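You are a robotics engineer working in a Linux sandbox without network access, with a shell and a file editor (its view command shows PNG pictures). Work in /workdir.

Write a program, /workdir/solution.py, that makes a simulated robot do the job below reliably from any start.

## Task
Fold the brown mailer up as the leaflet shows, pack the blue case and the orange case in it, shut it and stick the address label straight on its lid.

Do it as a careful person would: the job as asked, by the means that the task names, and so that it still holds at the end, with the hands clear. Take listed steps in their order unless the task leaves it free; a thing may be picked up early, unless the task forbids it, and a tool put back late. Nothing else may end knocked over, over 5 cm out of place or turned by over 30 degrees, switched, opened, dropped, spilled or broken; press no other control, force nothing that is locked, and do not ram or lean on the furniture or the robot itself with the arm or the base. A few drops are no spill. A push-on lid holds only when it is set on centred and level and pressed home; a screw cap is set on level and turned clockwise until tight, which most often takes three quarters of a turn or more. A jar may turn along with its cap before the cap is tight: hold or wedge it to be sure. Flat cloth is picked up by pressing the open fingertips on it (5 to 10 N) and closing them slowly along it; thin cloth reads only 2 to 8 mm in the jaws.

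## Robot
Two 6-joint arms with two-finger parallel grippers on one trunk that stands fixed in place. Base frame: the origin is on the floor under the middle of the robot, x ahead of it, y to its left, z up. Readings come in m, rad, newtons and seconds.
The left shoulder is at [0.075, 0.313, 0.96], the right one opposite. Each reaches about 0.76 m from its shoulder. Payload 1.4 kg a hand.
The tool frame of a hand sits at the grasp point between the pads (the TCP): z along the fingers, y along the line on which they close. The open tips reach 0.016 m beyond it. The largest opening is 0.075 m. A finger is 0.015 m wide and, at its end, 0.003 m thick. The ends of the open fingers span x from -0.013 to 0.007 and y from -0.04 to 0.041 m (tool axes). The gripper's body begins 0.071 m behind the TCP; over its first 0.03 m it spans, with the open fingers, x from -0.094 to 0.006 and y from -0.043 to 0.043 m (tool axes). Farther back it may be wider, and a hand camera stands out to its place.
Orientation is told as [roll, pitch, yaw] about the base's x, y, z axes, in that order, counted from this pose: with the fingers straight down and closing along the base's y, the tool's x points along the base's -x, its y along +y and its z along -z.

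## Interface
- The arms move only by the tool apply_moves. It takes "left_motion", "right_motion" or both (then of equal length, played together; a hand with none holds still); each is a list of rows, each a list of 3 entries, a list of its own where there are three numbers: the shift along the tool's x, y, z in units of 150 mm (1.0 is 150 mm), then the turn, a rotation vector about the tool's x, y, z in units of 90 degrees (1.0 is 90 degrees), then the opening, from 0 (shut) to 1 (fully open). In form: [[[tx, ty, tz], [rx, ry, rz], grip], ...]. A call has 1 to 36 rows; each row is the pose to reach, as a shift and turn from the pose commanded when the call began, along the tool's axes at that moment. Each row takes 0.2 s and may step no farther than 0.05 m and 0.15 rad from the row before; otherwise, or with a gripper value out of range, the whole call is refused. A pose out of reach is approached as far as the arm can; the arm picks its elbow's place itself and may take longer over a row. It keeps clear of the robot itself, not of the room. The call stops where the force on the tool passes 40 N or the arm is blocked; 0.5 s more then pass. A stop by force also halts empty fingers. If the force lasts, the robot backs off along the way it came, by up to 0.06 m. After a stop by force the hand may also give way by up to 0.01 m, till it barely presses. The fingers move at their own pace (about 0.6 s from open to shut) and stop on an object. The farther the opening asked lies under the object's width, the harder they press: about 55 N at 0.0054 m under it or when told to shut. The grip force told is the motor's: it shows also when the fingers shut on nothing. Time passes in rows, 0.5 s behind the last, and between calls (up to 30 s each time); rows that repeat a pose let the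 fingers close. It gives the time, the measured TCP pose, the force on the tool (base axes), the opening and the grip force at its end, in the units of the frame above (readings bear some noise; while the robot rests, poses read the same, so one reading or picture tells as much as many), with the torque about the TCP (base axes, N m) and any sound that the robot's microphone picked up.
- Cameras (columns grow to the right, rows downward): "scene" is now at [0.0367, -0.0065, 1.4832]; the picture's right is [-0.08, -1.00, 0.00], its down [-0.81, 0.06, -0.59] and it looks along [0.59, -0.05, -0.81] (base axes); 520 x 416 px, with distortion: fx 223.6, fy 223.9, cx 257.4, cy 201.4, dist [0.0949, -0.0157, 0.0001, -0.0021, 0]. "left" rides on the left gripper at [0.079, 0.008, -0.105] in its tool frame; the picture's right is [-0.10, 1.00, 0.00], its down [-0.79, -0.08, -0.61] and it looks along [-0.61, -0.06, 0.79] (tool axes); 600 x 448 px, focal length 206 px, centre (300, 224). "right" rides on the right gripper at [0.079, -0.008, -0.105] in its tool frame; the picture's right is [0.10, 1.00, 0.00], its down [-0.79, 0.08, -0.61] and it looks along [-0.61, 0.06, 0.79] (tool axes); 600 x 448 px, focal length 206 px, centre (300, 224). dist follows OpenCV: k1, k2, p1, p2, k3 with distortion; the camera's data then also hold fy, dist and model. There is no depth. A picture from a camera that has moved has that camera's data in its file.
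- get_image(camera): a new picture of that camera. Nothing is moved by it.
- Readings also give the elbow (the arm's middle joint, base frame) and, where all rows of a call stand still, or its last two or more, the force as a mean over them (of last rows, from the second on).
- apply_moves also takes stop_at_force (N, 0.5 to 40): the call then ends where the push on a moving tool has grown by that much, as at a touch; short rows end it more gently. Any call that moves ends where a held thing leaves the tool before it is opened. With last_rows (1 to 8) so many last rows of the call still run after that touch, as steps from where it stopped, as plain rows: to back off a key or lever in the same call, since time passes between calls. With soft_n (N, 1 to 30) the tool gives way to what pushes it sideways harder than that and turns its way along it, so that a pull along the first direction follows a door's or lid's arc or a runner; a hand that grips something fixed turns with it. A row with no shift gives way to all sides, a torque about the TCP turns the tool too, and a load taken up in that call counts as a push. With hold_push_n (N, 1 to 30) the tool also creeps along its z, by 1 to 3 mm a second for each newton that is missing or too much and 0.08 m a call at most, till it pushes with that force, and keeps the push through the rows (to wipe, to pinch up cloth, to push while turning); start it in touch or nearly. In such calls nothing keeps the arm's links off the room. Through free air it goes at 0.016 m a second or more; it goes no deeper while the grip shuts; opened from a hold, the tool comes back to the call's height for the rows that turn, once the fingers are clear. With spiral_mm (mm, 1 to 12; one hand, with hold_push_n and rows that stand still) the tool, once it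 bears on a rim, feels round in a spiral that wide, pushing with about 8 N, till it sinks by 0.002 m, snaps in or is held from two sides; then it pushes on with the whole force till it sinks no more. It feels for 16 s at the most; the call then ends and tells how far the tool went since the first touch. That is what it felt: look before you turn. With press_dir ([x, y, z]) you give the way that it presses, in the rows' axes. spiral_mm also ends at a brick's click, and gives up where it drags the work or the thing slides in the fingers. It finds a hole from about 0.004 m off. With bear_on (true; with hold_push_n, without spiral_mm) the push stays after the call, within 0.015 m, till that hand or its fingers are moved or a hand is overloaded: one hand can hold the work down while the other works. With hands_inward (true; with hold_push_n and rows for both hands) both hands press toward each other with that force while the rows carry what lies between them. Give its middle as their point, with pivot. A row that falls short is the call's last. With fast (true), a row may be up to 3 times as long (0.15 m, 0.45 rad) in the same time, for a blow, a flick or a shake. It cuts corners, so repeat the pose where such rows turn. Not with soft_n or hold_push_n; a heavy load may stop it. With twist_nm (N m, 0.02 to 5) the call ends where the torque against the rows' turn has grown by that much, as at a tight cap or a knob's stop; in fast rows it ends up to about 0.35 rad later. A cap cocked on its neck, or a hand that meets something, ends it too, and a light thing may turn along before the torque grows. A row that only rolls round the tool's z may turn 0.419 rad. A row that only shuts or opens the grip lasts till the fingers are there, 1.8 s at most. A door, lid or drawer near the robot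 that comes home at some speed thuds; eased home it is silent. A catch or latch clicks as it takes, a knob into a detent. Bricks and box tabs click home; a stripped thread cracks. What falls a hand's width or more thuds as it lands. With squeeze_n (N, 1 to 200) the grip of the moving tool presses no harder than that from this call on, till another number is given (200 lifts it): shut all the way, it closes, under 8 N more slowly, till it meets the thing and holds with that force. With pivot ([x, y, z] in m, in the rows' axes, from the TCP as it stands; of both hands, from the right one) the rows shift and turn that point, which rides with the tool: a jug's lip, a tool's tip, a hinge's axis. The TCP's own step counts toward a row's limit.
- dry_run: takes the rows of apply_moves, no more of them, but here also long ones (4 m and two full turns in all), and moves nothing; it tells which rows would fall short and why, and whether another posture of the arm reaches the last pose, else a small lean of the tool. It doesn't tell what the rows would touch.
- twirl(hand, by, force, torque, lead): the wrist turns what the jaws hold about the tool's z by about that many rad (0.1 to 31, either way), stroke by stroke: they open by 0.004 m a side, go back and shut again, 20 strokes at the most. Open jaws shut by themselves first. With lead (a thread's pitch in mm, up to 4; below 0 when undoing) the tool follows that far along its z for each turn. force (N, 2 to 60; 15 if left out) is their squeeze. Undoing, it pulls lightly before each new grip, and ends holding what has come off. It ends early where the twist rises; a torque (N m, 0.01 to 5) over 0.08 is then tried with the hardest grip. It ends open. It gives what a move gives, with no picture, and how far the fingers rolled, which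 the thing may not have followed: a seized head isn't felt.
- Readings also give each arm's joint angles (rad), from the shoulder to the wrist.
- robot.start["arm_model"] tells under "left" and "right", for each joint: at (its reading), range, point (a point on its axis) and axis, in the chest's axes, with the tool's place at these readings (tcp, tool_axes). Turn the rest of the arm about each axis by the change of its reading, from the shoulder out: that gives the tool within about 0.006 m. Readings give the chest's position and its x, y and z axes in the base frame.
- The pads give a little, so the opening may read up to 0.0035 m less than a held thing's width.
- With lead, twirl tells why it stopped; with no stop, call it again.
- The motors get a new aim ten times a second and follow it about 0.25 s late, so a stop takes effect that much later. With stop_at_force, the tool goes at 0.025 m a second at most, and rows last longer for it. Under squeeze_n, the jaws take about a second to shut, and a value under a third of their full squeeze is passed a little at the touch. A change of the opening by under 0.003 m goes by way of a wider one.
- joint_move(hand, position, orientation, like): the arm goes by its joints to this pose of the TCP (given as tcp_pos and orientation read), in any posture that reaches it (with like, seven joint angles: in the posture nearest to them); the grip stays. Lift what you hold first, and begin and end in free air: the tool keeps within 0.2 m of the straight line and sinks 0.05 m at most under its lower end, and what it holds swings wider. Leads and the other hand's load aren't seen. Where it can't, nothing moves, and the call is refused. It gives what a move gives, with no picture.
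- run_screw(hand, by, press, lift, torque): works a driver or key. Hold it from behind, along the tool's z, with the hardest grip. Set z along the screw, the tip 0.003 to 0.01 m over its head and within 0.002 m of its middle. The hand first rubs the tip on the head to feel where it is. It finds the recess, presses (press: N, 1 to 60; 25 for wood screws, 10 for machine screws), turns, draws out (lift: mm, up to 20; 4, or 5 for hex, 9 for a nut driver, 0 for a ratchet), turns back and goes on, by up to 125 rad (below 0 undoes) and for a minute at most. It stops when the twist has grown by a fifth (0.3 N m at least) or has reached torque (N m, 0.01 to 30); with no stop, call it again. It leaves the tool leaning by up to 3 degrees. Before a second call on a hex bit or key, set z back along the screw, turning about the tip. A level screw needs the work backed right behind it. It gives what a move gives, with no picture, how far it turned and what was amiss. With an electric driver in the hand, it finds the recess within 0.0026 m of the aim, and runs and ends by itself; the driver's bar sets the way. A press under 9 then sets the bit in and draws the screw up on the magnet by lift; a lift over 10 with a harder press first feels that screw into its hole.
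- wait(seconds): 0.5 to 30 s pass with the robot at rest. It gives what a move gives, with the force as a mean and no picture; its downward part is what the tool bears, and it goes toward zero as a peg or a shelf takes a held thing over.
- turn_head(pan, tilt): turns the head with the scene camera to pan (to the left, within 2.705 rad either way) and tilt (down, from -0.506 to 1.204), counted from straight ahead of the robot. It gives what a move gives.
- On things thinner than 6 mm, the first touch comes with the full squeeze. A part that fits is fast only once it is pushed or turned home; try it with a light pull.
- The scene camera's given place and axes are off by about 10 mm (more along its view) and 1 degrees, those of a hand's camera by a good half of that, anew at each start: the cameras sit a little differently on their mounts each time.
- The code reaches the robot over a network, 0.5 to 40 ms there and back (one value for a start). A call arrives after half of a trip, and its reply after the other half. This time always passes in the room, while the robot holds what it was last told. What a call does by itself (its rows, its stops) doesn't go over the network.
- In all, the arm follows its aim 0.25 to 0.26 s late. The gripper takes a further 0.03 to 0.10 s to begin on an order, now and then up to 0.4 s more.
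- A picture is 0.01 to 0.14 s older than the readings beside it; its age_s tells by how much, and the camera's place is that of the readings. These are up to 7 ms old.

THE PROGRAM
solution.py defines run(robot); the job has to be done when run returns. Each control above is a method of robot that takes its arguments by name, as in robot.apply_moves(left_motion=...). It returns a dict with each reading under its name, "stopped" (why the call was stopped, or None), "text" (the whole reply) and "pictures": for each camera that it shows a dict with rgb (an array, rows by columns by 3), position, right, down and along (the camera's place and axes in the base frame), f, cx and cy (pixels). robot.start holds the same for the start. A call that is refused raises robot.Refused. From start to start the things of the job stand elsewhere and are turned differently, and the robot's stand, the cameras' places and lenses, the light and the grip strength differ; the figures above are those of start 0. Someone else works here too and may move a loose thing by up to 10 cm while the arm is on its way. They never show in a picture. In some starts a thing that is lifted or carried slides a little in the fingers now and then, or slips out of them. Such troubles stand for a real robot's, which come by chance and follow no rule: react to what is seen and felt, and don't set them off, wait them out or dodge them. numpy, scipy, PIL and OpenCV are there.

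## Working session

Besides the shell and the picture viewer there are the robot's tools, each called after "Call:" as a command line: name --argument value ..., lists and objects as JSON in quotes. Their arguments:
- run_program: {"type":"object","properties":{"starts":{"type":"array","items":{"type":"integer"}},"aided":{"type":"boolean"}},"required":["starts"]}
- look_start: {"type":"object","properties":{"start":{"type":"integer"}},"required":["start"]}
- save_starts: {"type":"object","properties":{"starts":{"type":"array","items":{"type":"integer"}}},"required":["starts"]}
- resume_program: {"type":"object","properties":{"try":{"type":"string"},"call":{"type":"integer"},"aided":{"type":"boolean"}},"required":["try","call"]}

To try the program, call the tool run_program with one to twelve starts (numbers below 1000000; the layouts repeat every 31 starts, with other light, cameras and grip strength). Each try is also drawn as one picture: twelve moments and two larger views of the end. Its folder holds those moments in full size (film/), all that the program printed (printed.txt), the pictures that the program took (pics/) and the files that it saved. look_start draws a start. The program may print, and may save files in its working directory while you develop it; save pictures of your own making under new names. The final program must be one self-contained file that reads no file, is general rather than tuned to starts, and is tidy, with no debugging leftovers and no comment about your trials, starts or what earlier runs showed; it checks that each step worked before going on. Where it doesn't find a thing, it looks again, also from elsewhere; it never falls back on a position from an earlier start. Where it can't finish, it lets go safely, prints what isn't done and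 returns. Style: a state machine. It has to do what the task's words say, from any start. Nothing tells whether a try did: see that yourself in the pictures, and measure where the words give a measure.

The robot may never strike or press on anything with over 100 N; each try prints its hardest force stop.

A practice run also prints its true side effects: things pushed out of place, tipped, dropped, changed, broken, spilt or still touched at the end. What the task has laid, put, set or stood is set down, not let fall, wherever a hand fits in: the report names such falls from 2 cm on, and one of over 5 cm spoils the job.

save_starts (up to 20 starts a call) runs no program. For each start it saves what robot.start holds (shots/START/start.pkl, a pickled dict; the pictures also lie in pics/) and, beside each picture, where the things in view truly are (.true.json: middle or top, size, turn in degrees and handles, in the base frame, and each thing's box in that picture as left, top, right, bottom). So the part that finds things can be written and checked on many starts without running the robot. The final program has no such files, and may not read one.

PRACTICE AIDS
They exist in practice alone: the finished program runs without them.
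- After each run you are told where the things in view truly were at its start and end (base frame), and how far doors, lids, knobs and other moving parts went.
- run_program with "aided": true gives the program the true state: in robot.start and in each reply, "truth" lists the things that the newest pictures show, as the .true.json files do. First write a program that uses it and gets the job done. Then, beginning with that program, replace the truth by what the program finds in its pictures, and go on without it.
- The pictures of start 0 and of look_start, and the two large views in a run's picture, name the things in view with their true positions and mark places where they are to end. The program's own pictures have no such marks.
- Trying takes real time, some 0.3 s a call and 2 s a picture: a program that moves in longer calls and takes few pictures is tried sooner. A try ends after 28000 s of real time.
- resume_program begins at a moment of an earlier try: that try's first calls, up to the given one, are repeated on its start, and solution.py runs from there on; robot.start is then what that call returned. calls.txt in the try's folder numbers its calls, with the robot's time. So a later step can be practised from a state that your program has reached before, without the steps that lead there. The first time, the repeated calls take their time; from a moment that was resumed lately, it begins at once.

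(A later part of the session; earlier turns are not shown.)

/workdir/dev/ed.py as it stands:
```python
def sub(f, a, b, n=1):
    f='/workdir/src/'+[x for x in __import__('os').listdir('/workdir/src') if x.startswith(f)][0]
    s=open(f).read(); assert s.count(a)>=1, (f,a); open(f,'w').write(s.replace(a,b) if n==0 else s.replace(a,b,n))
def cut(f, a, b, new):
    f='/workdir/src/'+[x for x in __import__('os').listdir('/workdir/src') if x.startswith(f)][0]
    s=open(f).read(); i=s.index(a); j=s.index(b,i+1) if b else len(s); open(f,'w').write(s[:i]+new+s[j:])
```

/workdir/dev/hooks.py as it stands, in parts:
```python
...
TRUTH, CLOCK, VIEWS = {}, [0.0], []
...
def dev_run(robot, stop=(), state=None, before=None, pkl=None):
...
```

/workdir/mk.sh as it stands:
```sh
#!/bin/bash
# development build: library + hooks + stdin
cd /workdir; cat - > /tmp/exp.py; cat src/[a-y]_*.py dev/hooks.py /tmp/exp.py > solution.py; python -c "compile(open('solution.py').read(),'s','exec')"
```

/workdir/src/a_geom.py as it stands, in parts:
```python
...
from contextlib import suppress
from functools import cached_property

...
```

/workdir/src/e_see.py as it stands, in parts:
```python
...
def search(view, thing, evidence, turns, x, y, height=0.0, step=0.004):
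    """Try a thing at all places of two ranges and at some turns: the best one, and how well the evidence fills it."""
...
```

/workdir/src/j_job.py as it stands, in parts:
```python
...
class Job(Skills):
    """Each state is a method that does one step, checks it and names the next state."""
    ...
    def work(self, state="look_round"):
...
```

```bash
cd /workdir && sed -n 75,135p src/f_cell.py; sed -n 160,270p src/f_cell.py
```

```text
    def parked(self, hand):
        return np.linalg.norm(self[hand].goal.p - PARK[hand].p) < 0.01

    # ------------------------------------------------------------ looking

    def camera_at(self, hand, p, R):
        """Where a hand's camera is when its tool is at a pose."""
        arm, (at, axes) = self[hand], self.lens[hand]
        return p + R @ (arm.mount_p + arm.mount_R @ at), R @ arm.mount_R @ axes

    def look(self, camera="scene"):
        reply = self.robot.get_image(camera=camera)
        picture = reply["pictures"][camera]
        if camera == "scene":
            p, R = self.scene_camera or camera_of(picture)
        else:
            p, R = self.camera_at(camera, *self[camera].pose)
        view = View(picture, p, R, self.warmth.get(camera), np.vstack([arm_balls(h, self[h].now) for h in HANDS]))
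        if view.warmth is None:
            view.warmth = self.warmth[camera] = table_warmth(view)
        dev_view(self, camera, view, reply)  #DEV
        return view

    def peer(self, hand, point, eye):
        """A view of a point, which a hand's camera takes from a place in the room."""
        space, (at, axes) = self.space(hand), self.camera_at(hand, np.zeros(3), np.eye(3))
        options = []
        for _, R in leanings((0, 20, 40, 60)):
            off = np.linalg.norm(unit(point - eye) @ R @ axes - unit([0, -0.5, 1]))
            if off < 0.4:
                options.append((0.02 * off, Way(eye - R @ at, R, 1.0)))
        way, room = best_of(options, lambda way: [space.gap(way)], 0.03)
        note("peer room %.0f" % (room * 1000))  #DEV
        if room < 0.003:
            raise Trouble("the %s hand has no room to look from" % hand)
        self.go(hand, way)
        return self.look(hand)

    def views(self, point):
        """Views of a place on the table: the scene camera's, and then that of a hand which is free."""
        yield self.look()
        hand = "left" if point[1] > -0.1 else "right"
        if self.parked(hand):
            view = self.peer(hand, point, point + [-0.13, SIDE[hand] * 0.06, 0.33])
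            self.park(hand)
            yield view

    def find_blank(self, view, free):
        """Look for the flat blank anywhere on the table."""
        rough, _ = search(view, Mailer(x=0.42), view.evidence("card"), range(0, 360, 6), (0.15, 0.7), (-0.35, 0.4), step=0.005)
        return Fit(rough, [view], free)

    def find_case(self, name, view, x=(0.15, 0.78), y=(-0.35, 0.55)):
        start = Case(x=np.mean(x), y=np.mean(y))
        rough, filled = search(view, start, view.evidence(name), range(0, 180, 12), x, y, height=0.012, step=0.003)
        fit = Fit(rough, [view], {"x": 0.004, "y": 0.004, "yaw": 8}, name)
        note("case", name, "filled %.2f" % filled, fit)  #DEV
        return fit.thing if filled > 0.15 and fit.count > 12 and fit.share > 0.28 else None

    def find_label(self, view):
    # ------------------------------------------------------------ learning where the hands and cameras truly are

    def sighting_poses(self, hand, count):
        """Postures as different as can be from which a hand's camera sees much of the blank."""
        space, random = self.space(hand, other=PARK[OTHER[hand]]), np.random.default_rng(1)
        rim, poses = carried(self.mailer.slabs(), *rim_of(self.mailer, 0.03)[:2]), []
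        for _ in range(6000):
            tip = self.mailer.at(0, 40, 0) + random.uniform([-0.17, -0.12, 0.07], [0.12, 0.3, 0.17]) * [1, SIDE[hand], 1]
            way = at_tip(tip, aim(lean(random.uniform(0, 70), random.uniform(0, 360)), random.normal(size=3) * [1, 1, 0]), 1.0)
            at, axes = self.camera_at(hand, way.p, way.R)
            x, y, z = ((rim - at) @ axes).T
            seen = (z > 0.08) & (z < 0.4) & (abs(x) < 1.3 * z) & (y > -z) & (y < 0.25 * abs(x) - 0.1 * z)
            if seen.mean() > 0.5 and space.gap(way) > 0.04:
                poses.append(way)
                if len(poses) == 8 * count:
                    break
        if len(poses) < count:
            raise Trouble("the %s hand finds too few places to look at the blank from" % hand)
        joints = np.array([joints_for(hand, way.p, way.R) for way in poses]) * [1.5, 1, 1, 1, 1.5, 0.7]
        apart = np.linalg.norm(joints[:, None] - joints, axis=2)
        chosen, tour = [apart.sum(1).argmin()], []
        while len(chosen) < count:
            chosen.append(apart[chosen].min(0).argmax())
        while chosen:
            tour.append(min(chosen, key=lambda k: apart[tour[-1], k] if tour else 0))
            chosen.remove(tour[-1])
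        return [poses[k] for k in tour]

    def sight_blank(self, view):
        """The pose of a view's camera in the blank's own frame, or None if the blank isn't well seen."""
        m = self.mailer
        rough, _ = search(view, m, view.evidence("card"), range(-9, 10, 3), (m["x"] - 0.08, m["x"] + 0.08),
                          (m["y"] - 0.08, m["y"] + 0.08), step=0.005)
        for start in (m, rough):
            fit = Fit(start, [view], ADRIFT)
            fit = Fit(fit.thing, [view], {name: size / 2 for name, size in ADRIFT.items()})
            if fit.count > 90 and fit.share > 0.8:
                return fit.thing.own(view.p) / 1000, fit.thing.R.T @ view.R

    def calibrate(self, count=11):
        """Work out the errors of the joints and of the cameras' mounts from many pictures of the flat blank."""
        shots, tips = [], {(hand, finger): [] for hand in HANDS for finger in (0, 1)}
        first = self.sight_blank(self.look())
        for hand in HANDS:
            for way in self.sighting_poses(hand, count):
                self.go(hand, way, margin=0.035)
                view = self.look(hand)
                shots.append([hand, sagged(hand, joints_for(hand, *self[hand].read)), view, None])
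                for finger in (0, 1):
                    pixel = fingertip(view.rgb, finger)
                    if pixel is not None:
                        tips[hand, finger].append((pixel - view.centre) / view.focal)
            self.park(hand)
        last = self.sight_blank(self.look())
        if not first or not last or np.linalg.norm(first[0] - last[0]) > 0.012:
            raise Trouble("the blank didn't lie still while it was looked at")
        for _ in range(3):
            for shot in shots:
                hand, q, view, sighting = shot
                view.p, view.R = self.camera_by_joints(hand, q)
                shot[3] = sighting or self.sight_blank(view)
            self.solve_errors([(hand, q, *sighting) for hand, q, _, sighting in shots if sighting], tips)
            if all(shot[3] for shot in shots):
                break
        note("sightings", [sum(1 for shot in shots if shot[0] == h and shot[3]) for h in HANDS], [len(t) for t in tips.values()])  #DEV
        if not all(tips.values()) or any(sum(1 for shot in shots if shot[0] == h and shot[3]) < 6 for h in HANDS):
            raise Trouble("the hands' cameras saw too little")
        self.scene_camera = self.mailer.at(*last[0] * 1000), self.mailer.R @ last[1]

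    def camera_by_joints(self, hand, q):
        p, R = chain(hand, q + self[hand].offsets)[:2]
        return self.camera_at(hand, p + self[hand].shift, R)

    def solve_errors(self, sightings, tips):
        """Fit the blank's place and each arm's joint offsets, shift and camera mount to the sightings and the fingertips."""
        def adopt(values):
            for arm, v in zip(self.arms.values(), values[3:].reshape(2, 15)):
                arm.offsets, arm.shift = v[:6], v[6:9] + v[3] * SHIFT_PER_WRIST_OFFSET
                arm.mount_p, arm.mount_R = v[9:12], rot(v[12:])
            self.mailer = self.mailer.but(x=values[0], y=values[1], yaw=values[2])

        def misses(values):
            adopt(values)
            out = [(values - usual) / spread]
            for hand, q, at, axes in sightings:
                p, R = self.camera_by_joints(hand, q)
                turn = rotvec(R @ (self.mailer.R @ axes).T)
                out += [(p - self.mailer.at(*at * 1000) + np.cross(turn, -EZ * at[2])) / 0.001, turn / (0.3 * DEG)]
            for (hand, finger), seen in tips.items():
                if seen:
                    p, R = self.camera_at(hand, np.zeros(3), np.eye(3))
                    end = (FINGER_ENDS[finger] - p) @ R
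                    out.append((end[:2] / end[2] - np.median(seen, 0)) / 0.0015)
            return np.concatenate(out)

        usual = np.r_[self.mailer["x"], self.mailer["y"], self.mailer["yaw"], np.tile(np.r_[USUAL_OFFSETS, USUAL_SHIFT, np.zeros(6)], 2)]
        spread = np.r_[0.03, 0.03, 3, np.tile([0.008, 0.008, 0.012, 0.05, 0.03, 0.04] + [0.004] * 3 + [0.008] * 3 + [0.012] * 3, 2)]
        solution = least_squares(misses, usual, x_scale=spread, loss="soft_l1", f_scale=1.5, max_nfev=20)
        adopt(solution.x)
        note("solved rms %.2f" % np.sqrt(np.mean(solution.fun ** 2)), *[(np.degrees(a.offsets), a.shift * 1e3) for a in self.arms.values()])  #DEV
        for arm in self.arms.values():
            arm.goal = Way(*arm.pose, arm.goal.grip)
```

```bash
cd /workdir && sed -i 's/^from functools import cached_property$/from functools import cached_property, partial/' src/a_geom.py && sed -n 30,120p src/a_geom.py && sed -n 1,97p src/c_model.py && sed -n 138,185p src/c_model.py && cat src/d_plan.py
```

```text
    c, s = np.cos(a), np.sin(a)
    return np.array([[c, 0, s], [0, 1, 0], [-s, 0, c]])


def rot_z(a):
    c, s = np.cos(a), np.sin(a)
    return np.array([[c, -s, 0], [s, c, 0], [0, 0, 1]])


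def rot(vector):
    return cv2.Rodrigues(np.asarray(vector, float))[0]


def rotvec(R):
    return Rotation.from_matrix(R).as_rotvec()


def unit(v):
    v = np.asarray(v, float)
    return v / np.linalg.norm(v)


def wrap(a, period=2 * np.pi):
    return (a + period / 2) % period - period / 2


def aim(fingers, camera_side):
    """Tool axes with the fingers along one direction and the camera toward another."""
    z = unit(fingers)
    y = unit(np.cross(z, camera_side))
    return np.array([np.cross(y, z), y, z]).T


# ---------------------------------------------------------------- arm kinematics

Q_LOW = np.array([-2.583, -1.536, 0.44, -1.536, 0.035, -2.059])
Q_HIGH = np.array([3.019, 2.059, 3.054, 1.536, 3.107, 2.059])
UPPER, FORE, FORE_BEND = 0.264, np.hypot(0.245, 0.06), np.arctan2(0.06, 0.245)
REACH = 0.5134
WRIST = np.array([0.044, 0, 0.1663])
SAG = np.outer([0, 0.002, 0.0017, 0.006, 0.007, 0.008], [10, 8, 4, 4, 8]) * (np.arange(6)[:, None] < [2, 3, 3, 4, 6])


def shoulder(hand):
    return np.array([0.06, 0.3 * SIDE[hand], 0.96])


def solve_joints(hand, p, R):
    """Joint angles that give a tool pose, or come nearest to it; and how much of the arm's reach is left there."""
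    s = SIDE[hand]
    w = p - R @ WRIST - shoulder(hand)
    pan = np.arctan2(w[1], w[0])
    M = rot_z(-pan) @ R @ DOWN
    pitch, lean, roll = np.arctan2(M[0, 2], M[2, 2]), -np.arcsin(M[1, 2]), np.arctan2(M[1, 0], M[1, 1])
    r, z = np.hypot(w[0], w[1]) - 0.02 + 0.074 * np.sin(pitch), w[2] + 0.074 * np.cos(pitch)
    bend = np.arccos(np.clip((min(r * r + z * z, REACH ** 2) - UPPER ** 2 - FORE ** 2) / (2 * UPPER * FORE), -1, 1))
    q2 = np.arctan2(r, z) - np.arctan2(FORE * np.sin(bend), UPPER + FORE * np.cos(bend))
    q3 = bend + FORE_BEND
    return np.array([-s * pan, q2, q3, pitch - q2 - q3 + np.pi, np.pi / 2 + s * lean, s * roll]), REACH - np.hypot(r, z)


def joints_for(hand, p, R):
    return solve_joints(hand, p, R)[0]


def chain(hand, q):
    """Tool position and axes at some joint angles, with a point on each joint's axis and its direction."""
    s = SIDE[hand]
    R = rot_z(-s * q[0])
    points, axes = [shoulder(hand), shoulder(hand) + R @ [0.02, 0, 0]], [-s * EZ] + [R[:, 1]] * 3
    for angle, link in ((q[1], [0, 0, UPPER]), (q[2] - np.pi / 2, [0.245, 0, 0.06]), (q[3] - np.pi / 2, [0, 0, -0.074])):
        R = R @ rot_y(angle)
        points.append(points[-1] + R @ link)
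    axes.append(s * R[:, 0])
    R = R @ rot_x(s * (q[4] - np.pi / 2)) @ rot_z(s * q[5])
    axes.append(s * R[:, 2])
    return points[-1] + R @ DOWN @ WRIST, R @ DOWN, np.array(points + points[-1:]), np.array(axes)


def sagged(hand, q):
    """Joint angles as the arm's own weight bends them."""
    p, R, points, axes = chain(hand, q)
    masses = np.array([(points[1] + points[2]) / 2, (points[2] + points[3]) / 2, points[3], points[4], p - R @ [0.04, 0, 0.11]])
    arms = masses[None] - points[:, None]
    return q + np.sum(SAG * (axes[:, None, 1] * arms[..., 0] - axes[:, None, 0] * arms[..., 1]), 1)


# ---------------------------------------------------------------- shapes of the mailer and the arms

CARD = 0.003
FLOOR_X, FLOOR_Y, EAR_X, WALL = 83.3, 49.4, 80.0, 55.2
LID_X, LID_Y, FLAP_Y = 72.0, 104.7, 200.2


def both_ways(half):
    return half + [(-x, y) for x, y in half[::-1] if x]


def panel_table():
    """Each panel: its parent, a point and the axis of its crease, and its outline in the flat blank (mm)."""
    panels = {
        "floor": (None, (0, FLOOR_Y), -EX, both_ways([(FLOOR_X, -FLOOR_Y), (FLOOR_X, FLOOR_Y)])),
        "front": ("floor", (0, -FLOOR_Y), -EX, both_ways([(0, -93.5), (8, -97), (12, -104), (80, -104), (80, -FLOOR_Y)])),
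        "back": ("floor", (0, FLOOR_Y), EX, both_ways([(80, FLOOR_Y), (80, LID_Y)])),
        "lid": ("back", (0, LID_Y), EX, both_ways([(LID_X, LID_Y), (LID_X, FLAP_Y)])),
        "flap": ("lid", (0, FLAP_Y), EX, both_ways([(67.3, FLAP_Y), (67.3, 225), (64.5, 237), (57, 245), (45, 248)]))}
    ear = [(80, 52.7), (120, 52.7), (124.3, 57), (124.3, 87), (100, 101), (80, 102.5)]
    at_sides = {
        "front ear": ("front", EAR_X, [(x, -y) for x, y in ear[::-1]]),
        "back ear": ("back", EAR_X, ear),
        "outer": ("floor", FLOOR_X, [(FLOOR_X, -51.2), (138.5, -51.2), (138.5, 51.2), (FLOOR_X, 51.2)]),
        "top": ("outer", 138.5, [(138.5, -47), (145, -47), (145, 47), (138.5, 47)]),
        "inner": ("top", 145, [(145, -46.7), (198.3, -44), (198.3, -9), (201, -9), (201, 9), (198.3, 9), (198.3, 44), (145, 46.7)]),
        "wing": ("lid", LID_X, [(72, 107), (80, 108), (90, 113.5), (105, 128.5), (117, 147), (117, 176.5), (72, 193)])}
    for hand in HANDS:
        s = -SIDE[hand]
        for name, (parent, crease, outline) in at_sides.items():
            parent = parent if parent in panels else hand + " " + parent
            panels[hand + " " + name] = (parent, (s * crease, 0), -s * EY, [(s * x, y) for x, y in outline[::s]])
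    return {name: (parent, np.array([*point, 500 * CARD]) / 1000, axis, np.array([[x, y, 500 * CARD] for x, y in outline]) / 1000)
            for name, (parent, point, axis, outline) in panels.items()}


PANELS = panel_table()


class Thing:
    """Something on the table: its place in metres, its turns and folds in degrees. Its own points are in millimetres."""

    def __init__(self, **state):
        self.state = state
        self.middle = np.array([self["x"], self["y"], TABLE + self["z"]])
        self.R = rot_z(self["yaw"] * DEG) @ rot_y(self["roll"] * DEG) @ rot_x(self["pitch"] * DEG)

    def __getitem__(self, name):
        return self.state.get(name, 0.0)

    def but(self, changes=None, **more):
        return type(self)(**self.state | (changes or {}) | more)

    def at(self, x, y, z):
        return self.middle + self.way(x, y, z) / 1000

    def way(self, x, y, z):
        return self.R @ np.array([x, y, z], float)

    def own(self, point):
        return (point - self.middle) @ self.R * 1000

    def placed(self, own, point, yaw):
        """The thing turned to a yaw, with one of its own points at a point of the table."""
        x, y = np.array(point[:2]) - rot_z(yaw * DEG)[:2, :2] @ own / 1000
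        return self.but(x=x, y=y, yaw=yaw)

    def toward(self, other, t):
        return self.but(x=self["x"] + (other["x"] - self["x"]) * t, y=self["y"] + (other["y"] - self["y"]) * t,
                        yaw=self["yaw"] + wrap(other["yaw"] - self["yaw"], 360) * t)


class Block(Thing):
    """A box that stands on its middle point."""
    SIZE = np.zeros(3)

    def slabs(self):
        """The plates that it is made of: their axes, origin, outline in their middle plane and thickness."""
        corners = np.array([(1, -1, 1), (1, 1, 1), (-1, 1, 1), (-1, -1, 1)]) * self.SIZE / 2
        return [(self.R, self.middle, corners, self.SIZE[2])]

    def distance(self, points):
        own = (points - self.middle) @ self.R
        out = np.c_[abs(own[:, :2]) - self.SIZE[:2] / 2, own[:, 2] - self.SIZE[2]]
        return np.linalg.norm(np.maximum(out, 0), axis=1) + np.minimum(out.max(1), 0)


class Case(Block):
    SIZE = np.array([0.044, 0.078, 0.017])


class Feeder(Block):
    SIZE = np.array([0.12, 0.118, 0.075])


    distance = np.linalg.norm(w - t[..., None] * d, axis=2).min(1)
    crossing = ((w[..., 1] < 0) != (w[..., 1] < d[..., 1])) & (w[..., 0] < w[..., 1] * d[..., 0] / (d[..., 1] + 1e-12))
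    return np.where(crossing.sum(1) % 2, -distance, distance)


def clearing(way, mailer, panel):
    """How far beside a panel the fingers pass through its plane; below zero if they pierce it."""
    R, t = mailer.frames[panel]
    tip, back = (way.tip - t) @ R, -way.R[:, 2] @ R
    length = (CARD / 2 - tip[2]) / (back[2] + 1e-9)
    return polygon_distance((tip + back * length)[None], PANELS[panel][3])[0] if 0 < length < 0.08 else 1.0


def finger_balls():
    """Balls (x, y, z, radius) that fill one finger, with its pad in the plane y = 0."""
    balls = []
    for z, flare in ((14.5, -7), (11, -11), (6, -16), (0, -21), (-8, -28), (-18, -37), (-30, -49), (-44, -66), (-60, -90)):
        r = min(1.5 + 0.13 * (14.5 - z), 11)
        balls += [(x, r, z, r) for x in np.linspace(flare + r, 6 - r, 2 + int((6 - flare) / (2 * r + 2)))]
    return np.array(balls + [(x, 11, -78, 13) for x in np.linspace(-81, -7, 4)]) / 1000


FINGER_BALLS = finger_balls()
FINGER_EDGES = np.array([[0, 0, -1], [-0.64, 0, -0.77]])  # the ways that they run from the tip
HAND_BALLS = np.array([(x, y, -86, 16) for x in (-78, -55, -32, -10) for y in (-28, -9, 9, 28)]
                      + [(-44, 0, z, 31) for z in (-112, -135, -160, -185)]
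                      + [(x, 0, -105, 12) for x in (0, 20, 40, 60)] + [(82, 0, -115, 27)]) / 1000
CAMERA_BALL = 2 * len(FINGER_BALLS) + len(HAND_BALLS) - 1


def arm_balls(hand, way):
    """Balls that fill an arm at a waypoint."""
    finger = FINGER_BALLS + [0, way.grip * OPENING / 2, 0, 0]
    balls = np.vstack([finger, finger * [1, -1, 1, 1], HAND_BALLS])
    balls[:, :3] = balls[:, :3] @ way.R.T + way.p
    points, axes = chain(hand, joints_for(hand, way.p, way.R))[2:]
    outward = SIDE[hand] * axes[4]
    links = [(*(points[4] + outward * d), 0.033) for d in (0.04, 0.065)] + [(*(points[3] + points[4]) / 2 + outward * 0.035, 0.036)]
    links += [(*(points[3] + (points[2] - points[3]) * t), 0.042 + 0.015 * t) for t in np.linspace(0, 1, 8)]
    return np.vstack([balls, links])


def gap_between(a, b):
    return (np.linalg.norm(a[:, None, :3] - b[None, :, :3], axis=2) - a[:, 3:] - b[:, 3]).min()


# ---------------------------------------------------------------- finding a way through the room

PARK = {h: Way([0.3, 0.42 * SIDE[h], 1.0], DOWN, 1.0) for h in HANDS}
TRUNK_X, TRUNK_Z = 0.18, 0.888
LOAD_RADIUS = 0.01


def best_of(options, gaps_of, enough):
    """Of some (cost, option) pairs the one that gains most: its least gap, up to enough, less its cost. Also that gap."""
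    best, gain, room = None, -np.inf, -np.inf
    for cost, option in sorted(options, key=lambda pair: pair[0]):
        if enough - cost <= gain:
            break
        least = enough
        for gap in gaps_of(option):
            least = min(least, gap)
            if least - cost <= gain:
                break
        else:
            best, gain, room = option, least - cost, least
    return best, room


class Space:
    """What one arm has to keep clear of."""

    def __init__(self, arm, blocks, mailer=None, other=None):
        self.arm, self.hand, self.blocks = arm, arm.hand, dict(blocks)
        self.frames = mailer.frames if mailer else {}
        self.other = arm_balls(OTHER[arm.hand], other) if other else None

    def gaps(self, way):
        """The room that is left at a waypoint, to each thing."""
        balls = arm_balls(self.hand, way)
        if self.arm.holds and self.arm.load is not None:
            balls = np.vstack([balls, np.c_[self.arm.load @ way.R.T + way.p, np.full(len(self.arm.load), LOAD_RADIUS)]])
        points, radius = balls[:, :3], balls[:, 3]
        gaps = {"joints": 0.4 * self.arm.joint_margin(way), "table": (points[:, 2] - radius).min() - TABLE,
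                "trunk": (np.maximum(points[:, 0] - TRUNK_X, points[:, 2] - TRUNK_Z) - radius).min(),
                "shoulder": np.hypot(*(balls[CAMERA_BALL, :2] - shoulder(self.hand)[:2])) - 0.1}
        for name, block in self.blocks.items():
            gaps[name] = (block.distance(points) - radius).min()
        for name, (R, t) in self.frames.items():
            own = (points - t) @ R
            height = abs(own[:, 2] - CARD / 2)
            near = height - radius < 0.04
            if near.any():
                aside = np.maximum(polygon_distance(own[near], PANELS[name][3]), 0)
                gaps[name] = (np.hypot(aside, height[near]) - radius[near]).min() - CARD / 2
        if self.other is not None:
            gaps["other arm"] = gap_between(balls, self.other) - 0.01
        return gaps

    def gap(self, way, but=()):
        return min(gap for name, gap in self.gaps(way).items() if name not in but)

    def rooms(self, way):
        """The least gap to anything, and the least one to what stands about on the table."""
        gaps = self.gaps(way)
        return np.array([min(gaps.values()), min((gaps[name] for name in self.blocks), default=1.0)])

    def line(self, a, b):
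        """Waypoints from one pose to another: straight for the tool when they are close, else for the joints."""
        qa, qb = joints_for(self.hand, a.p, a.R), joints_for(self.hand, b.p, b.R)
        n = int(max(np.linalg.norm(b.p - a.p) / 0.025, abs(qb - qa).max() / 0.09)) + 1
        steps = np.linspace(0, 1, n + 1)[1:]
        if abs(qb - qa).max() < 0.9 and np.allclose(a.R, b.R):
            return [a.toward(b, t) for t in steps]
        return [Way(*chain(self.hand, qa + (qb - qa) * t)[:2], a.grip + (b.grip - a.grip) * t) for t in steps]

    def route(self, start, goal, margin=0.02):
        """A short clear chain of lines between two poses: by way of poses above and behind them, else of random ones."""
        if self.arm.joint_margin(goal) < -0.02:
            raise Trouble("a pose is out of the %s arm's reach" % self.hand)
        ends = [(end, self.rooms(end) - 0.002) for end in (start, goal)]

        def clear(way):
            needed = np.min([room + 0.1 * np.linalg.norm(way.p - end.p) for end, room in ends], 0)
            return all(self.rooms(way) >= np.minimum(needed, margin))

        detours = [end.but(EZ * up - end.R[:, 2] * back + EY * SIDE[self.hand] * out) for end in (start, goal)
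                   for up, back, out in ((0.04, 0, 0), (0, 0.05, 0), (0.04, 0.08, 0), (0.1, 0, 0), (0.05, 0.02, 0.1))]
        detours += [Way([x, y * SIDE[self.hand], z], DOWN, goal.grip) for x, y, z in ((0.3, 0.42, 1.0), (0.33, 0.25, 0.95))]
        nodes, checked = [start, goal], {}
        random = np.random.default_rng(0)
        qa, qb = joints_for(self.hand, start.p, start.R), joints_for(self.hand, goal.p, goal.R)
        for spread in (0.1, 0.2, 0.3, 0.5, 0.7, 0):
            nodes += [way for way in detours if clear(way)]
            ways = self._search(nodes, checked, clear)
            if ways:
                return ways
            detours = [Way(*chain(self.hand, np.clip(qa + (qb - qa) * t + random.normal(0, spread, 6), Q_LOW + 0.08, Q_HIGH - 0.08))[:2],
                           goal.grip) for t in np.clip(random.uniform(-0.3, 1.3, 30), 0, 1)]

    def _search(self, nodes, checked, clear):
        """The shortest way from the first node to the second, testing lines only as they come into question."""
        joints = np.array([joints_for(self.hand, way.p, way.R) for way in nodes]) * [1.5, 1.5, 1.5, 1, 1, 0.4]
        cost = np.linalg.norm(joints[:, None] - joints, axis=2) + 0.2
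        for leg in checked:
            if not checked[leg]:
                cost[leg] = np.inf
        for _ in range(120):
            length, before = dijkstra(cost, indices=0, return_predecessors=True)
            if not np.isfinite(length[1]):
                break
            legs, i = [], 1
            while i:
                legs.insert(0, (before[i], i))
                i = before[i]
            for leg in legs:
                if leg not in checked:
                    ways = self.line(nodes[leg[0]], nodes[leg[1]])
                    order = sorted(range(len(ways)), key=lambda k: (k % 4, k))
                    checked[leg] = ways if all(clear(ways[k]) for k in order) else None
                if not checked[leg]:
                    cost[leg] = np.inf
                    break
            else:
                return [way for leg in legs for way in checked[leg]]
```

```bash
cd /workdir && cat src/e_see.py; python -m pyflakes --version; python -m pycodestyle --version
```

```text
# ---------------------------------------------------------------- finding things in pictures

# For each colour: a strong and a weak channel, and the logarithm of their ratio (per unit of the table's warmth, and beyond).
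TINTS = {"card": (0, 2, 1, 0.12), "orange": (0, 1, 0.4, 0.21), "blue": (2, 0, -1, 0.38), "paper": (2, 0, -1, -0.15)}


class View:
    """A picture without its distortion, the place and axes of its camera, and what the arms hide in it."""

    def __init__(self, picture, p, R, warmth=None, arms=()):
        self.p, self.R, self.warmth = p, R, warmth
        self.focal = np.array([picture["f"], picture.get("fy", picture["f"])])
        self.centre = np.array([picture["cx"], picture["cy"]])
        self.rgb = np.float32(picture["rgb"])
        self.size = self.rgb.shape[1::-1]
        if "dist" in picture:
            K = np.array([[self.focal[0], 0, self.centre[0]], [0, self.focal[1], self.centre[1]], [0, 0, 1]])
            maps = cv2.initUndistortRectifyMap(K, np.array(picture["dist"], float), None, K, self.size, cv2.CV_32FC1)
            self.rgb = np.maximum(cv2.remap(self.rgb, *maps, cv2.INTER_CUBIC), 0)
        self.open = np.float32(self.rgb.max(2) > 0)
        for ball in arms:
            depth = self.depth(ball[:3])
            if depth > ball[3] + 0.02:
                radius = (ball[3] + 0.002 + 0.012 * depth) * self.focal[0] * np.linalg.norm(ball[:3] - p) / depth ** 2
                cv2.circle(self.open, tuple(np.int32(self.project(ball[:3]))), int(radius + 1), 0, -1)

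    def depth(self, points):
        return (points - self.p) @ self.R[:, 2]

    def project(self, points):
        own = (points - self.p) @ self.R
        return np.clip(own[..., :2] / np.maximum(own[..., 2:], 0.005) * self.focal + self.centre, -3000, 3000)

    @cached_property
    def colour(self):
        """How much more red than blue each pixel holds, how much green beside them, and how bright it is; as logarithms."""
        red, green, blue = cv2.split(np.log(cv2.GaussianBlur(self.rgb, (0, 0), 0.7) + 4))
        return red - blue, green - (red + blue) / 2, green

    @cached_property
    def table_light(self):
        return np.percentile(self.colour[2][abs(self.colour[0] - self.warmth) < 0.04], 70)

    def evidence(self, name):
        """For each pixel, how much it speaks for a thing of a colour."""
        warmth, light = self.colour[0] - self.warmth, self.colour[2] - self.table_light
        if name == "card":
            return np.where((warmth > 0.12) & (warmth < 0.95), 1.0, -1.0)
        if name == "dark":
            return np.where((warmth < -0.22) & (light < -0.5), 1.0, -0.5)
        if name == "bright":
            return np.where((warmth < -0.08) & (light > -0.25), 1.0, -0.5)
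        return np.where((self.tint(name) > 8) & (light > -1.7), 1.0, 0.0)

    def tint(self, name):
        """A picture that is above zero on things of a colour, and blends evenly across their edges."""
        channels = cv2.split(self.rgb + 4)
        if name == "bright":
            return (channels[1] - 0.65 * np.exp(self.table_light)) / 4
        strong, weak, share, beyond = TINTS[name]
        ratio = np.exp((share * self.warmth + beyond) / 2)
        return channels[strong] / ratio - channels[weak] * ratio

    def outline(self, thing):
        """A mask of what a thing would cover."""
        mask = np.zeros(self.size[::-1], np.uint8)
        for R, t, outline, thickness in thing.slabs():
            faces = np.vstack([outline + EZ * thickness / 2, outline - EZ * thickness / 2]) @ R.T + t
            cv2.fillConvexPoly(mask, cv2.convexHull(np.int32(self.project(faces) * 16)), 1, cv2.LINE_8, 4)
        return mask

    def filling(self, thing, colour="card"):
        """By how many pixels a colour outweighs others in a thing's outline."""
        return np.sum(self.outline(thing) * self.evidence(colour) * self.open)


def sample(image, pixels):
    pixels = np.float32(pixels)
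    rows = pixels.reshape(-1, pixels.shape[-2], 2)
    return cv2.remap(np.float32(image), rows[..., 0], rows[..., 1], cv2.INTER_LINEAR).reshape(pixels.shape[:-1])


def plan_grid(x, y, z, step):
    """Points of a level grid over two ranges."""
    X, Y = np.meshgrid(np.arange(*x, step), np.arange(*y, step), indexing="ij")
    return np.stack([X, Y, np.full_like(X, z)], -1)


def table_warmth(view):
    """The table's colour: the shade that is most common along with that of the card, which is a fixed step warmer."""
    pixels = view.project(plan_grid((0.25, 0.68), (-0.3, 0.35), TABLE, 0.004))
    warmth, _, light = (sample(channel, pixels) for channel in view.colour)
    warmth = warmth[(sample(view.open, pixels) > 0.99) & (light > 4.3)]
    shades = np.arange(-0.1, 0.45, 0.01)
    share = [np.mean(abs(warmth - w) < 0.03) * (np.mean(abs(warmth - w - 0.235) < 0.04) + 0.02) for w in shades]
    return float(np.median(warmth[abs(warmth - shades[np.argmax(share)]) < 0.05]))


def search(view, thing, evidence, turns, x, y, height=0.0, step=0.004):
    """Try a thing at all places of two ranges and at some turns: the best one, and how well the evidence fills it."""
    reach = max(np.linalg.norm(outline @ R.T + t - thing.middle, axis=1).max() for R, t, outline, _ in thing.slabs()) + 0.03
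    n = int(reach / step)
    grid = plan_grid((x[0] - n * step, x[1] + n * step), (y[0] - n * step, y[1] + n * step), TABLE + height, step)
    field = sample(evidence * view.open, view.project(grid))
    near = view.project(plan_grid((-n - 0.01, n), (-n - 0.01, n), 0, 1) * step + [thing["x"], thing["y"], TABLE + height])
    best = (-np.inf, thing, 0.0)
    for turn in turns:
        turned = thing.but(yaw=thing["yaw"] + turn)
        shape = sample(view.outline(turned), near)
        score = cv2.matchTemplate(field, shape, cv2.TM_CCORR)
        i, j = np.unravel_index(score.argmax(), score.shape)
        if score[i, j] > best[0]:
            best = score[i, j], turned.but(x=grid[i + n, j + n, 0], y=grid[i + n, j + n, 1]), score[i, j] / max(shape.sum(), 1)
    return best[1:]


def rim_of(thing, step=0.004):
    """Points along the rims of a thing's plates: the plate's number, the point and the way that the rim runs there."""
    rim = []
    for i, (_, _, outline, _) in enumerate(thing.slabs()):
        for a, b in zip(outline, np.roll(outline, -1, 0)):
            n = int(np.linalg.norm(b - a) / step - 0.5)
            rim += [(i, *(a + (b - a) * (k + 1) / (n + 1)), *unit(b - a)) for k in range(n)]
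    rim = np.array(rim)
    return np.int32(rim[:, 0]), rim[:, 1:4], rim[:, 4:]


def carried(slabs, index, points):
    """Points of plates, taken into the room."""
    R, t = (np.array([slab[k] for slab in slabs])[index] for k in (0, 1))
    return np.einsum("nij,nj->ni", R, points) + t


def skyline(view, thing, rim):
    """The rim points that a view should show against the background: plate, point, and the outward way in the picture."""
    slabs, (index, points, runs) = thing.slabs(), rim
    half = np.array([slab[3] / 2 for slab in slabs])[index, None] * EZ
    here, ahead, above = (view.project(carried(slabs, index, points + d)) for d in (0, runs * 1e-3, half))
    normal = (ahead - here)[:, ::-1] * [1, -1]
    length = np.linalg.norm(normal, axis=1)
    normal = np.vstack([normal, -normal]) / (np.tile(length, 2)[:, None] + 1e-9)
    index, length = np.tile(index, 2), np.tile(length, 2)
    points = np.tile(points, (2, 1)) + np.tile(half, (2, 1)) * np.sign(np.sum(np.tile(above - here, (2, 1)) * normal, 1))[:, None]
    room = carried(slabs, index, points)
    probes = view.project(room)[:, None] + normal[:, None] * np.array([2.0, 3.5])[:, None]
    depth = view.depth(room)
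    keep = (sample(view.outline(thing), probes).max(1) < 0.3) & (sample(view.open, probes).min(1) > 0.99)
    keep &= (depth > 0.04) & (length * depth > 0.25e-3 * view.focal[0])
    return index[keep], points[keep], normal[keep]


def edge_offsets(tint, view, pixels, normals, spans):
    """How far outward of some pixels a colour ends, and whether it does so clearly."""
    steps = np.arange(-int(spans.max()) - 4, int(spans.max()) + 4.1, 0.5)
    lines = pixels[:, None] + normals[:, None] * steps[:, None]
    profile, free = sample(tint, lines), sample(view.open, lines) > 0.99
    level = gaussian_filter1d(profile, 1.5)
    fall = -gaussian_filter1d(profile, 2.0, order=1)
    crossing = (np.roll(level, 4, 1) > 0) & (np.roll(level, -4, 1) < 0) & np.roll(free, 5, 1) & np.roll(free, -5, 1)
    peak = crossing & (fall >= np.roll(fall, 1, 1)) & (fall > np.roll(fall, -1, 1)) & (fall > 0.8) & (abs(steps) <= spans[:, None])
    k = np.clip(np.argmax(peak * np.sqrt(abs(fall)) * np.exp(-(steps / spans[:, None]) ** 2), 1), 1, len(steps) - 2)
    rows = np.arange(len(k))
    a, b, c = fall[rows, k - 1], fall[rows, k], fall[rows, k + 1]
    return steps[k] + 0.25 * np.clip((a - c) / (a - 2 * b + c - 1e-9), -1, 1), peak[rows, k]


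class Fit:
    """A thing laid onto its skyline in some views. free tells what may change in its state, and by about how much."""

    def __init__(self, thing, views, free, colour="card"):
        names, prior = list(free), np.array(list(free.values()), float)
        start, rim = np.array([thing[name] for name in names]), rim_of(thing)
        tints = [view.tint(colour) for view in views]
        shift, information = np.zeros(len(names)), np.eye(len(names))
        self.thing, self.count, self.share = thing, 0, 0.0
        for looseness in (1.0, 0.8, 0.55, 0.35, 0.2, 0.1, 0.05, 0.0):
            rows = self._measure(views, tints, rim, names, prior, looseness)
            if not rows:
                break
            slopes, offsets, found, spans, pixel = (np.concatenate(part) for part in zip(*rows))
            move = np.zeros(len(names))
            for tightness in (0.5, 0.35, 0.25, 0.2, 0.2):
                miss = offsets - slopes @ move
                weight = found / (1 + (miss / np.maximum(spans * tightness, np.maximum(0.7 * pixel, 1.2e-3))) ** 2) ** 2
                weight = weight / np.maximum(spans * tightness, 0.003) ** 2
                information = slopes.T @ (slopes * weight[:, None]) + np.eye(len(names))
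                move = np.linalg.solve(information, slopes.T @ (weight * offsets) - shift)
            shift = shift + move
            self.thing = thing.but(dict(zip(names, start + shift * prior)))
            agrees = found & (abs(offsets - slopes @ move) < np.maximum(pixel, 0.002))
            self.count, self.share = int(agrees.sum()), float(agrees.mean())
        self.spread = dict(zip(names, np.sqrt(np.diag(np.linalg.inv(information))) * prior))

    def _measure(self, views, tints, rim, names, prior, looseness):
        """For each skyline point, in metres across the view: how it moves with the state and where the edge is seen."""
        thing, rows = self.thing, []
        nudged = [thing.but({name: thing[name] + 0.01 * size}).slabs() for name, size in zip(names, prior)]
        for view, tint in zip(views, tints):
            index, points, normals = skyline(view, thing, rim)
            if len(index):
                room = carried(thing.slabs(), index, points)
                pixels, pixel = view.project(room), view.depth(room) / view.focal[0]
                slopes = np.array([np.sum((view.project(carried(slabs, index, points)) - pixels) * normals, 1) for slabs in nudged]).T * 100
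                spans = np.minimum(np.maximum(2.5, 0.003 / pixel) + 2 * looseness * np.linalg.norm(slopes, axis=1), 45)
                offsets, found = edge_offsets(tint, view, pixels, normals, spans)
                rows.append((slopes * pixel[:, None], offsets * pixel, found, spans * pixel, pixel))
        return rows


def fit_mailer(mailer, view, free, guesses):
    """Lay the mailer onto a view with the likeliest of some folds: where it is believed to be, or else anywhere near."""
    def fitted(m):
        for options in guesses:
            m = max((m.but(folds) for folds in options), key=view.filling)
        return Fit(m, [view], free)

    fit = fitted(mailer)
    x, y = ((mailer[axis] - 0.13, mailer[axis] + 0.13) for axis in "xy")
    for m in [fit.thing] + [mailer.but(folds) for options in guesses[:1] for folds in options[::len(options) // 6 + 1]]:
        if fit.share < 0.7:
            rough, _ = search(view, m, view.evidence("card"), range(-40, 41, 5), x, y)
            fit = max(fit, fitted(rough), key=lambda fit: fit.count)
    return fit


def slit_width(view, box):
    """How wide a dark slit (mm) a view from the left shows between a box's side and its lid."""
    heights = np.arange(25, 78, 0.5)
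    points = np.array([[box.at(-85, y, z) for z in heights] for y in range(-30, 11, 5)])
    light = sample(view.colour[2], view.project(points))
    wall = np.median(light[:, heights < 45], axis=1, keepdims=True)
    return 0.5 * np.median(np.sum(light < wall - 0.38, axis=1))


def fingertip(rgb, finger):
    """The pixel of an open fingertip (0 or 1) in a hand's picture, if it stands against an even, bright ground."""
    grey = rgb.mean(2)
    top, left = 150, 190
    part = grey[top:250, left:410]
    dark, bright = np.percentile(part, 5), np.percentile(part[:60], 60)
    mask = cv2.morphologyEx(np.uint8(part < dark + 0.42 * (bright - dark)), cv2.MORPH_OPEN, np.ones((3, 3), np.uint8))
    labels = cv2.connectedComponents(mask)[1]
    roots = labels[-1, 145:205] if finger else labels[-1, 15:80]
    if not roots.any():
        return None
    ys, xs = np.nonzero(labels == np.bincount(roots[roots > 0]).argmax())
    u, v = int(round(xs[ys <= ys.min() + 1].mean())) + left, ys.min() + top
    if ys.min() < 8 or (u > 300) != finger:
        return None
    patch = grey[v - 6:v + 7, u - 11:u + 12]
    ground = np.r_[patch[1:4, 5:-5].ravel(), patch[3:8, 3:6].ravel(), patch[3:8, -6:-3].ravel()]
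    contrast = np.median(ground) - np.percentile(grey[v + 6:v + 12, u - 5:u + 6], 25)
    if ground.std() >= 0.1 * contrast:
        return None
    cover = np.clip((np.median(ground) - patch[:, 4:-4]) / contrast, -0.2, 1)
    width, solid = cover.sum(1), np.clip(cover - 0.15, 0, 1)
    k = np.argmax(width > 2)
    row = k - (width[k] - 2) / (width[k] - width[k - 1])
    return np.array([u + np.interp(row + 2, np.arange(13), solid @ np.arange(-7, 8) / (solid.sum(1) + 1e-9)), v - 6 + row])


class Bench:
    """The table as the scene camera sees it: its near edge, and how far points are from whatever else stands on it."""
    X, Y, STEP = (0.08, 0.98), (-0.8, 0.85), 0.005

    def __init__(self, view, things):
        warmth, green, light = view.colour
        bare = (abs(warmth - view.warmth) < 0.075) & (light > view.table_light - 0.7)
        bare &= abs(green - np.median(green[bare])) < 0.05
        grid = plan_grid(self.X, self.Y, TABLE, self.STEP)
        x, y = grid[..., 0], grid[..., 1]
        wide = cv2.morphologyEx(np.uint8(sample(bare, view.project(grid)) > 0.5), cv2.MORPH_OPEN, np.ones((5, 5), np.uint8))
        columns = wide.sum(0) > 12
        self.edge = np.median(x[wide.argmax(0), 0][columns & (y[0] < 0.5)]) + 0.008
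        on_table = (x > self.edge + 0.012) & (y > y[0][columns].min() + 0.02)
        for thing in things:
            bare |= cv2.dilate(view.outline(thing), np.ones((9, 9), np.uint8)) > 0
        taken = on_table & (sample(bare, view.project(grid)) < 0.5)
        _, labels, stats, _ = cv2.connectedComponentsWithStats(np.uint8(taken))
        taken &= stats[labels, cv2.CC_STAT_AREA] > 5
        self.levels = []
        for height, probes in ((0.018, ()), (0.095, (0.015, 0.03, 0.045)), (0.27, (0.07, 0.1, 0.13, 0.16))):
            for z in probes:
                taken &= sample(~bare * view.open, view.project(grid + EZ * z)) > 0.5
            taken &= (x > self.edge + 0.36) | (height < 0.1)
            self.levels.append((height, self.signed_distance(taken)))

    def signed_distance(self, taken):
        solid = cv2.morphologyEx(np.uint8(taken), cv2.MORPH_CLOSE, np.ones((9, 9), np.uint8))
        outside, inside = (cv2.distanceTransform(mask, cv2.DIST_L2, 5).clip(0, 200) for mask in (1 - solid, solid))
        return (outside - np.maximum(inside - 1, 0)) * self.STEP

    def distance(self, points):
        rows, columns = self.levels[0][1].shape
        i = np.clip(np.int32((points[:, 0] - self.X[0]) / self.STEP + 0.5), 0, rows - 1)
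        j = np.clip(np.int32((points[:, 1] - self.Y[0]) / self.STEP + 0.5), 0, columns - 1)
        out = np.array([(field[i, j], points[:, 2] - TABLE - height) for height, field in self.levels])
        return (np.linalg.norm(np.maximum(out, 0), axis=1) + np.minimum(out.max(1), 0)).min(0)
python3.13: No module named pyflakes
python3.13: No module named pycodestyle
```

```bash
cd /workdir && python - <<'E'
exec(open('/workdir/dev/ed.py').read())
sub('e', 'np.sqrt(np.diag(np.linalg.inv(information))) * prior))\n', 'np.sqrt(np.diag(np.linalg.inv(information))) * prior))  #DEV\n')
sub('e', '''        shift, information = np.zeros(len(names)), np.eye(len(names))
''', '''        shift = np.zeros(len(names))
        information = np.eye(len(names))  #DEV
''')
s=open('src/a_geom.py').read()
open('src/a_geom.py','w').write('''"""Fold a mailer up, pack two cases in it, shut it and stick the address label on its lid.

The job is a state machine (Job). It keeps a model of the mailer with all its folds, lays that onto pictures to check
each step, and goes to a reviewing state when a step has failed.
"""
'''+s)
E
cat > fin.sh <<'E'
#!/bin/bash
# final build
cd /workdir; (cat src/[a-y]_*.py | grep -v '#DEV$'; printf '\n\ndef run(robot):\n    Job(robot).work()\n') > ${1:-solution.py}
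python dev/lint.py ${1:-solution.py}
E
chmod +x fin.sh
cat > dev/lint.py <<'E'
import ast, sys, re, builtins
src = open(sys.argv[1]).read(); tree = ast.parse(src)
used = {n.id for n in ast.walk(tree) if isinstance(n, ast.Name) and isinstance(n.ctx, ast.Load)} | {n.attr for n in ast.walk(tree) if isinstance(n, ast.Attribute) and isinstance(n.ctx, ast.Load)}
strings = {n.value for n in ast.walk(tree) if isinstance(n, ast.Constant) and isinstance(n.value, str)}
defined = set(dir(builtins))
for n in ast.walk(tree):
    if isinstance(n, (ast.FunctionDef, ast.ClassDef)):
        defined.add(n.name)
        if n.name not in used | strings and not n.name.startswith('__') and n.name != 'run': print('unused def', n.name)
    if isinstance(n, ast.alias):
        defined.add(n.asname or n.name)
        if (n.asname or n.name) not in used: print('unused import', n.name)
    if isinstance(n, ast.Name) and isinstance(n.ctx, ast.Store): defined.add(n.id)
    if isinstance(n, ast.arg): defined.add(n.arg)
    if isinstance(n, ast.ExceptHandler) and n.name: defined.add(n.name)
    if isinstance(n, ast.Attribute) and isinstance(n.ctx, ast.Store) and n.attr not in used: print('unused attr', n.attr)
    if isinstance(n, ast.FunctionDef):
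        loads = {k.id for k in ast.walk(n) if isinstance(k, ast.Name) and isinstance(k.ctx, ast.Load)}
        for k in {k.id for k in ast.walk(n) if isinstance(k, ast.Name) and isinstance(k.ctx, ast.Store)} | {a.arg for a in n.args.args}:
            if k not in loads and k not in ('_', 'self'): print('unused local', n.name, k)
for n in tree.body:
    if isinstance(n, ast.Assign):
        for k in ast.walk(n):
            if isinstance(k, ast.Name) and isinstance(k.ctx, ast.Store) and k.id not in used: print('unused global', k.id)
for n in ast.walk(tree):
    if isinstance(n, ast.Name) and n.id not in defined: print('undefined', n.id, n.lineno)
lines = src.split('\n')
print(len(lines), 'lines;', sum(len(l) > 140 for l in lines), 'over 140;', sum(len(l) > 130 for l in lines), 'over 130; longest', max(map(len, lines)))
for i, l in enumerate(lines):
    if re.search(r'DEV|dev_|note\(|TRUTH|truth"|open\(|pickle|TODO', l): print(i + 1, l[:100])
E
./fin.sh /tmp/final.py; ./mk.sh <<'E'
def run(robot): dev_run(robot)
E
```

```text
unused local scoop_scenes before
unused local closing_scenes before
unused local stiffness p
unused local stiffness R
unused local choose_label_hold room
unused local choose_station room
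unused local slide_path room
unused global WALL
2644 lines; 17 over 140; 43 over 130; longest 195
```

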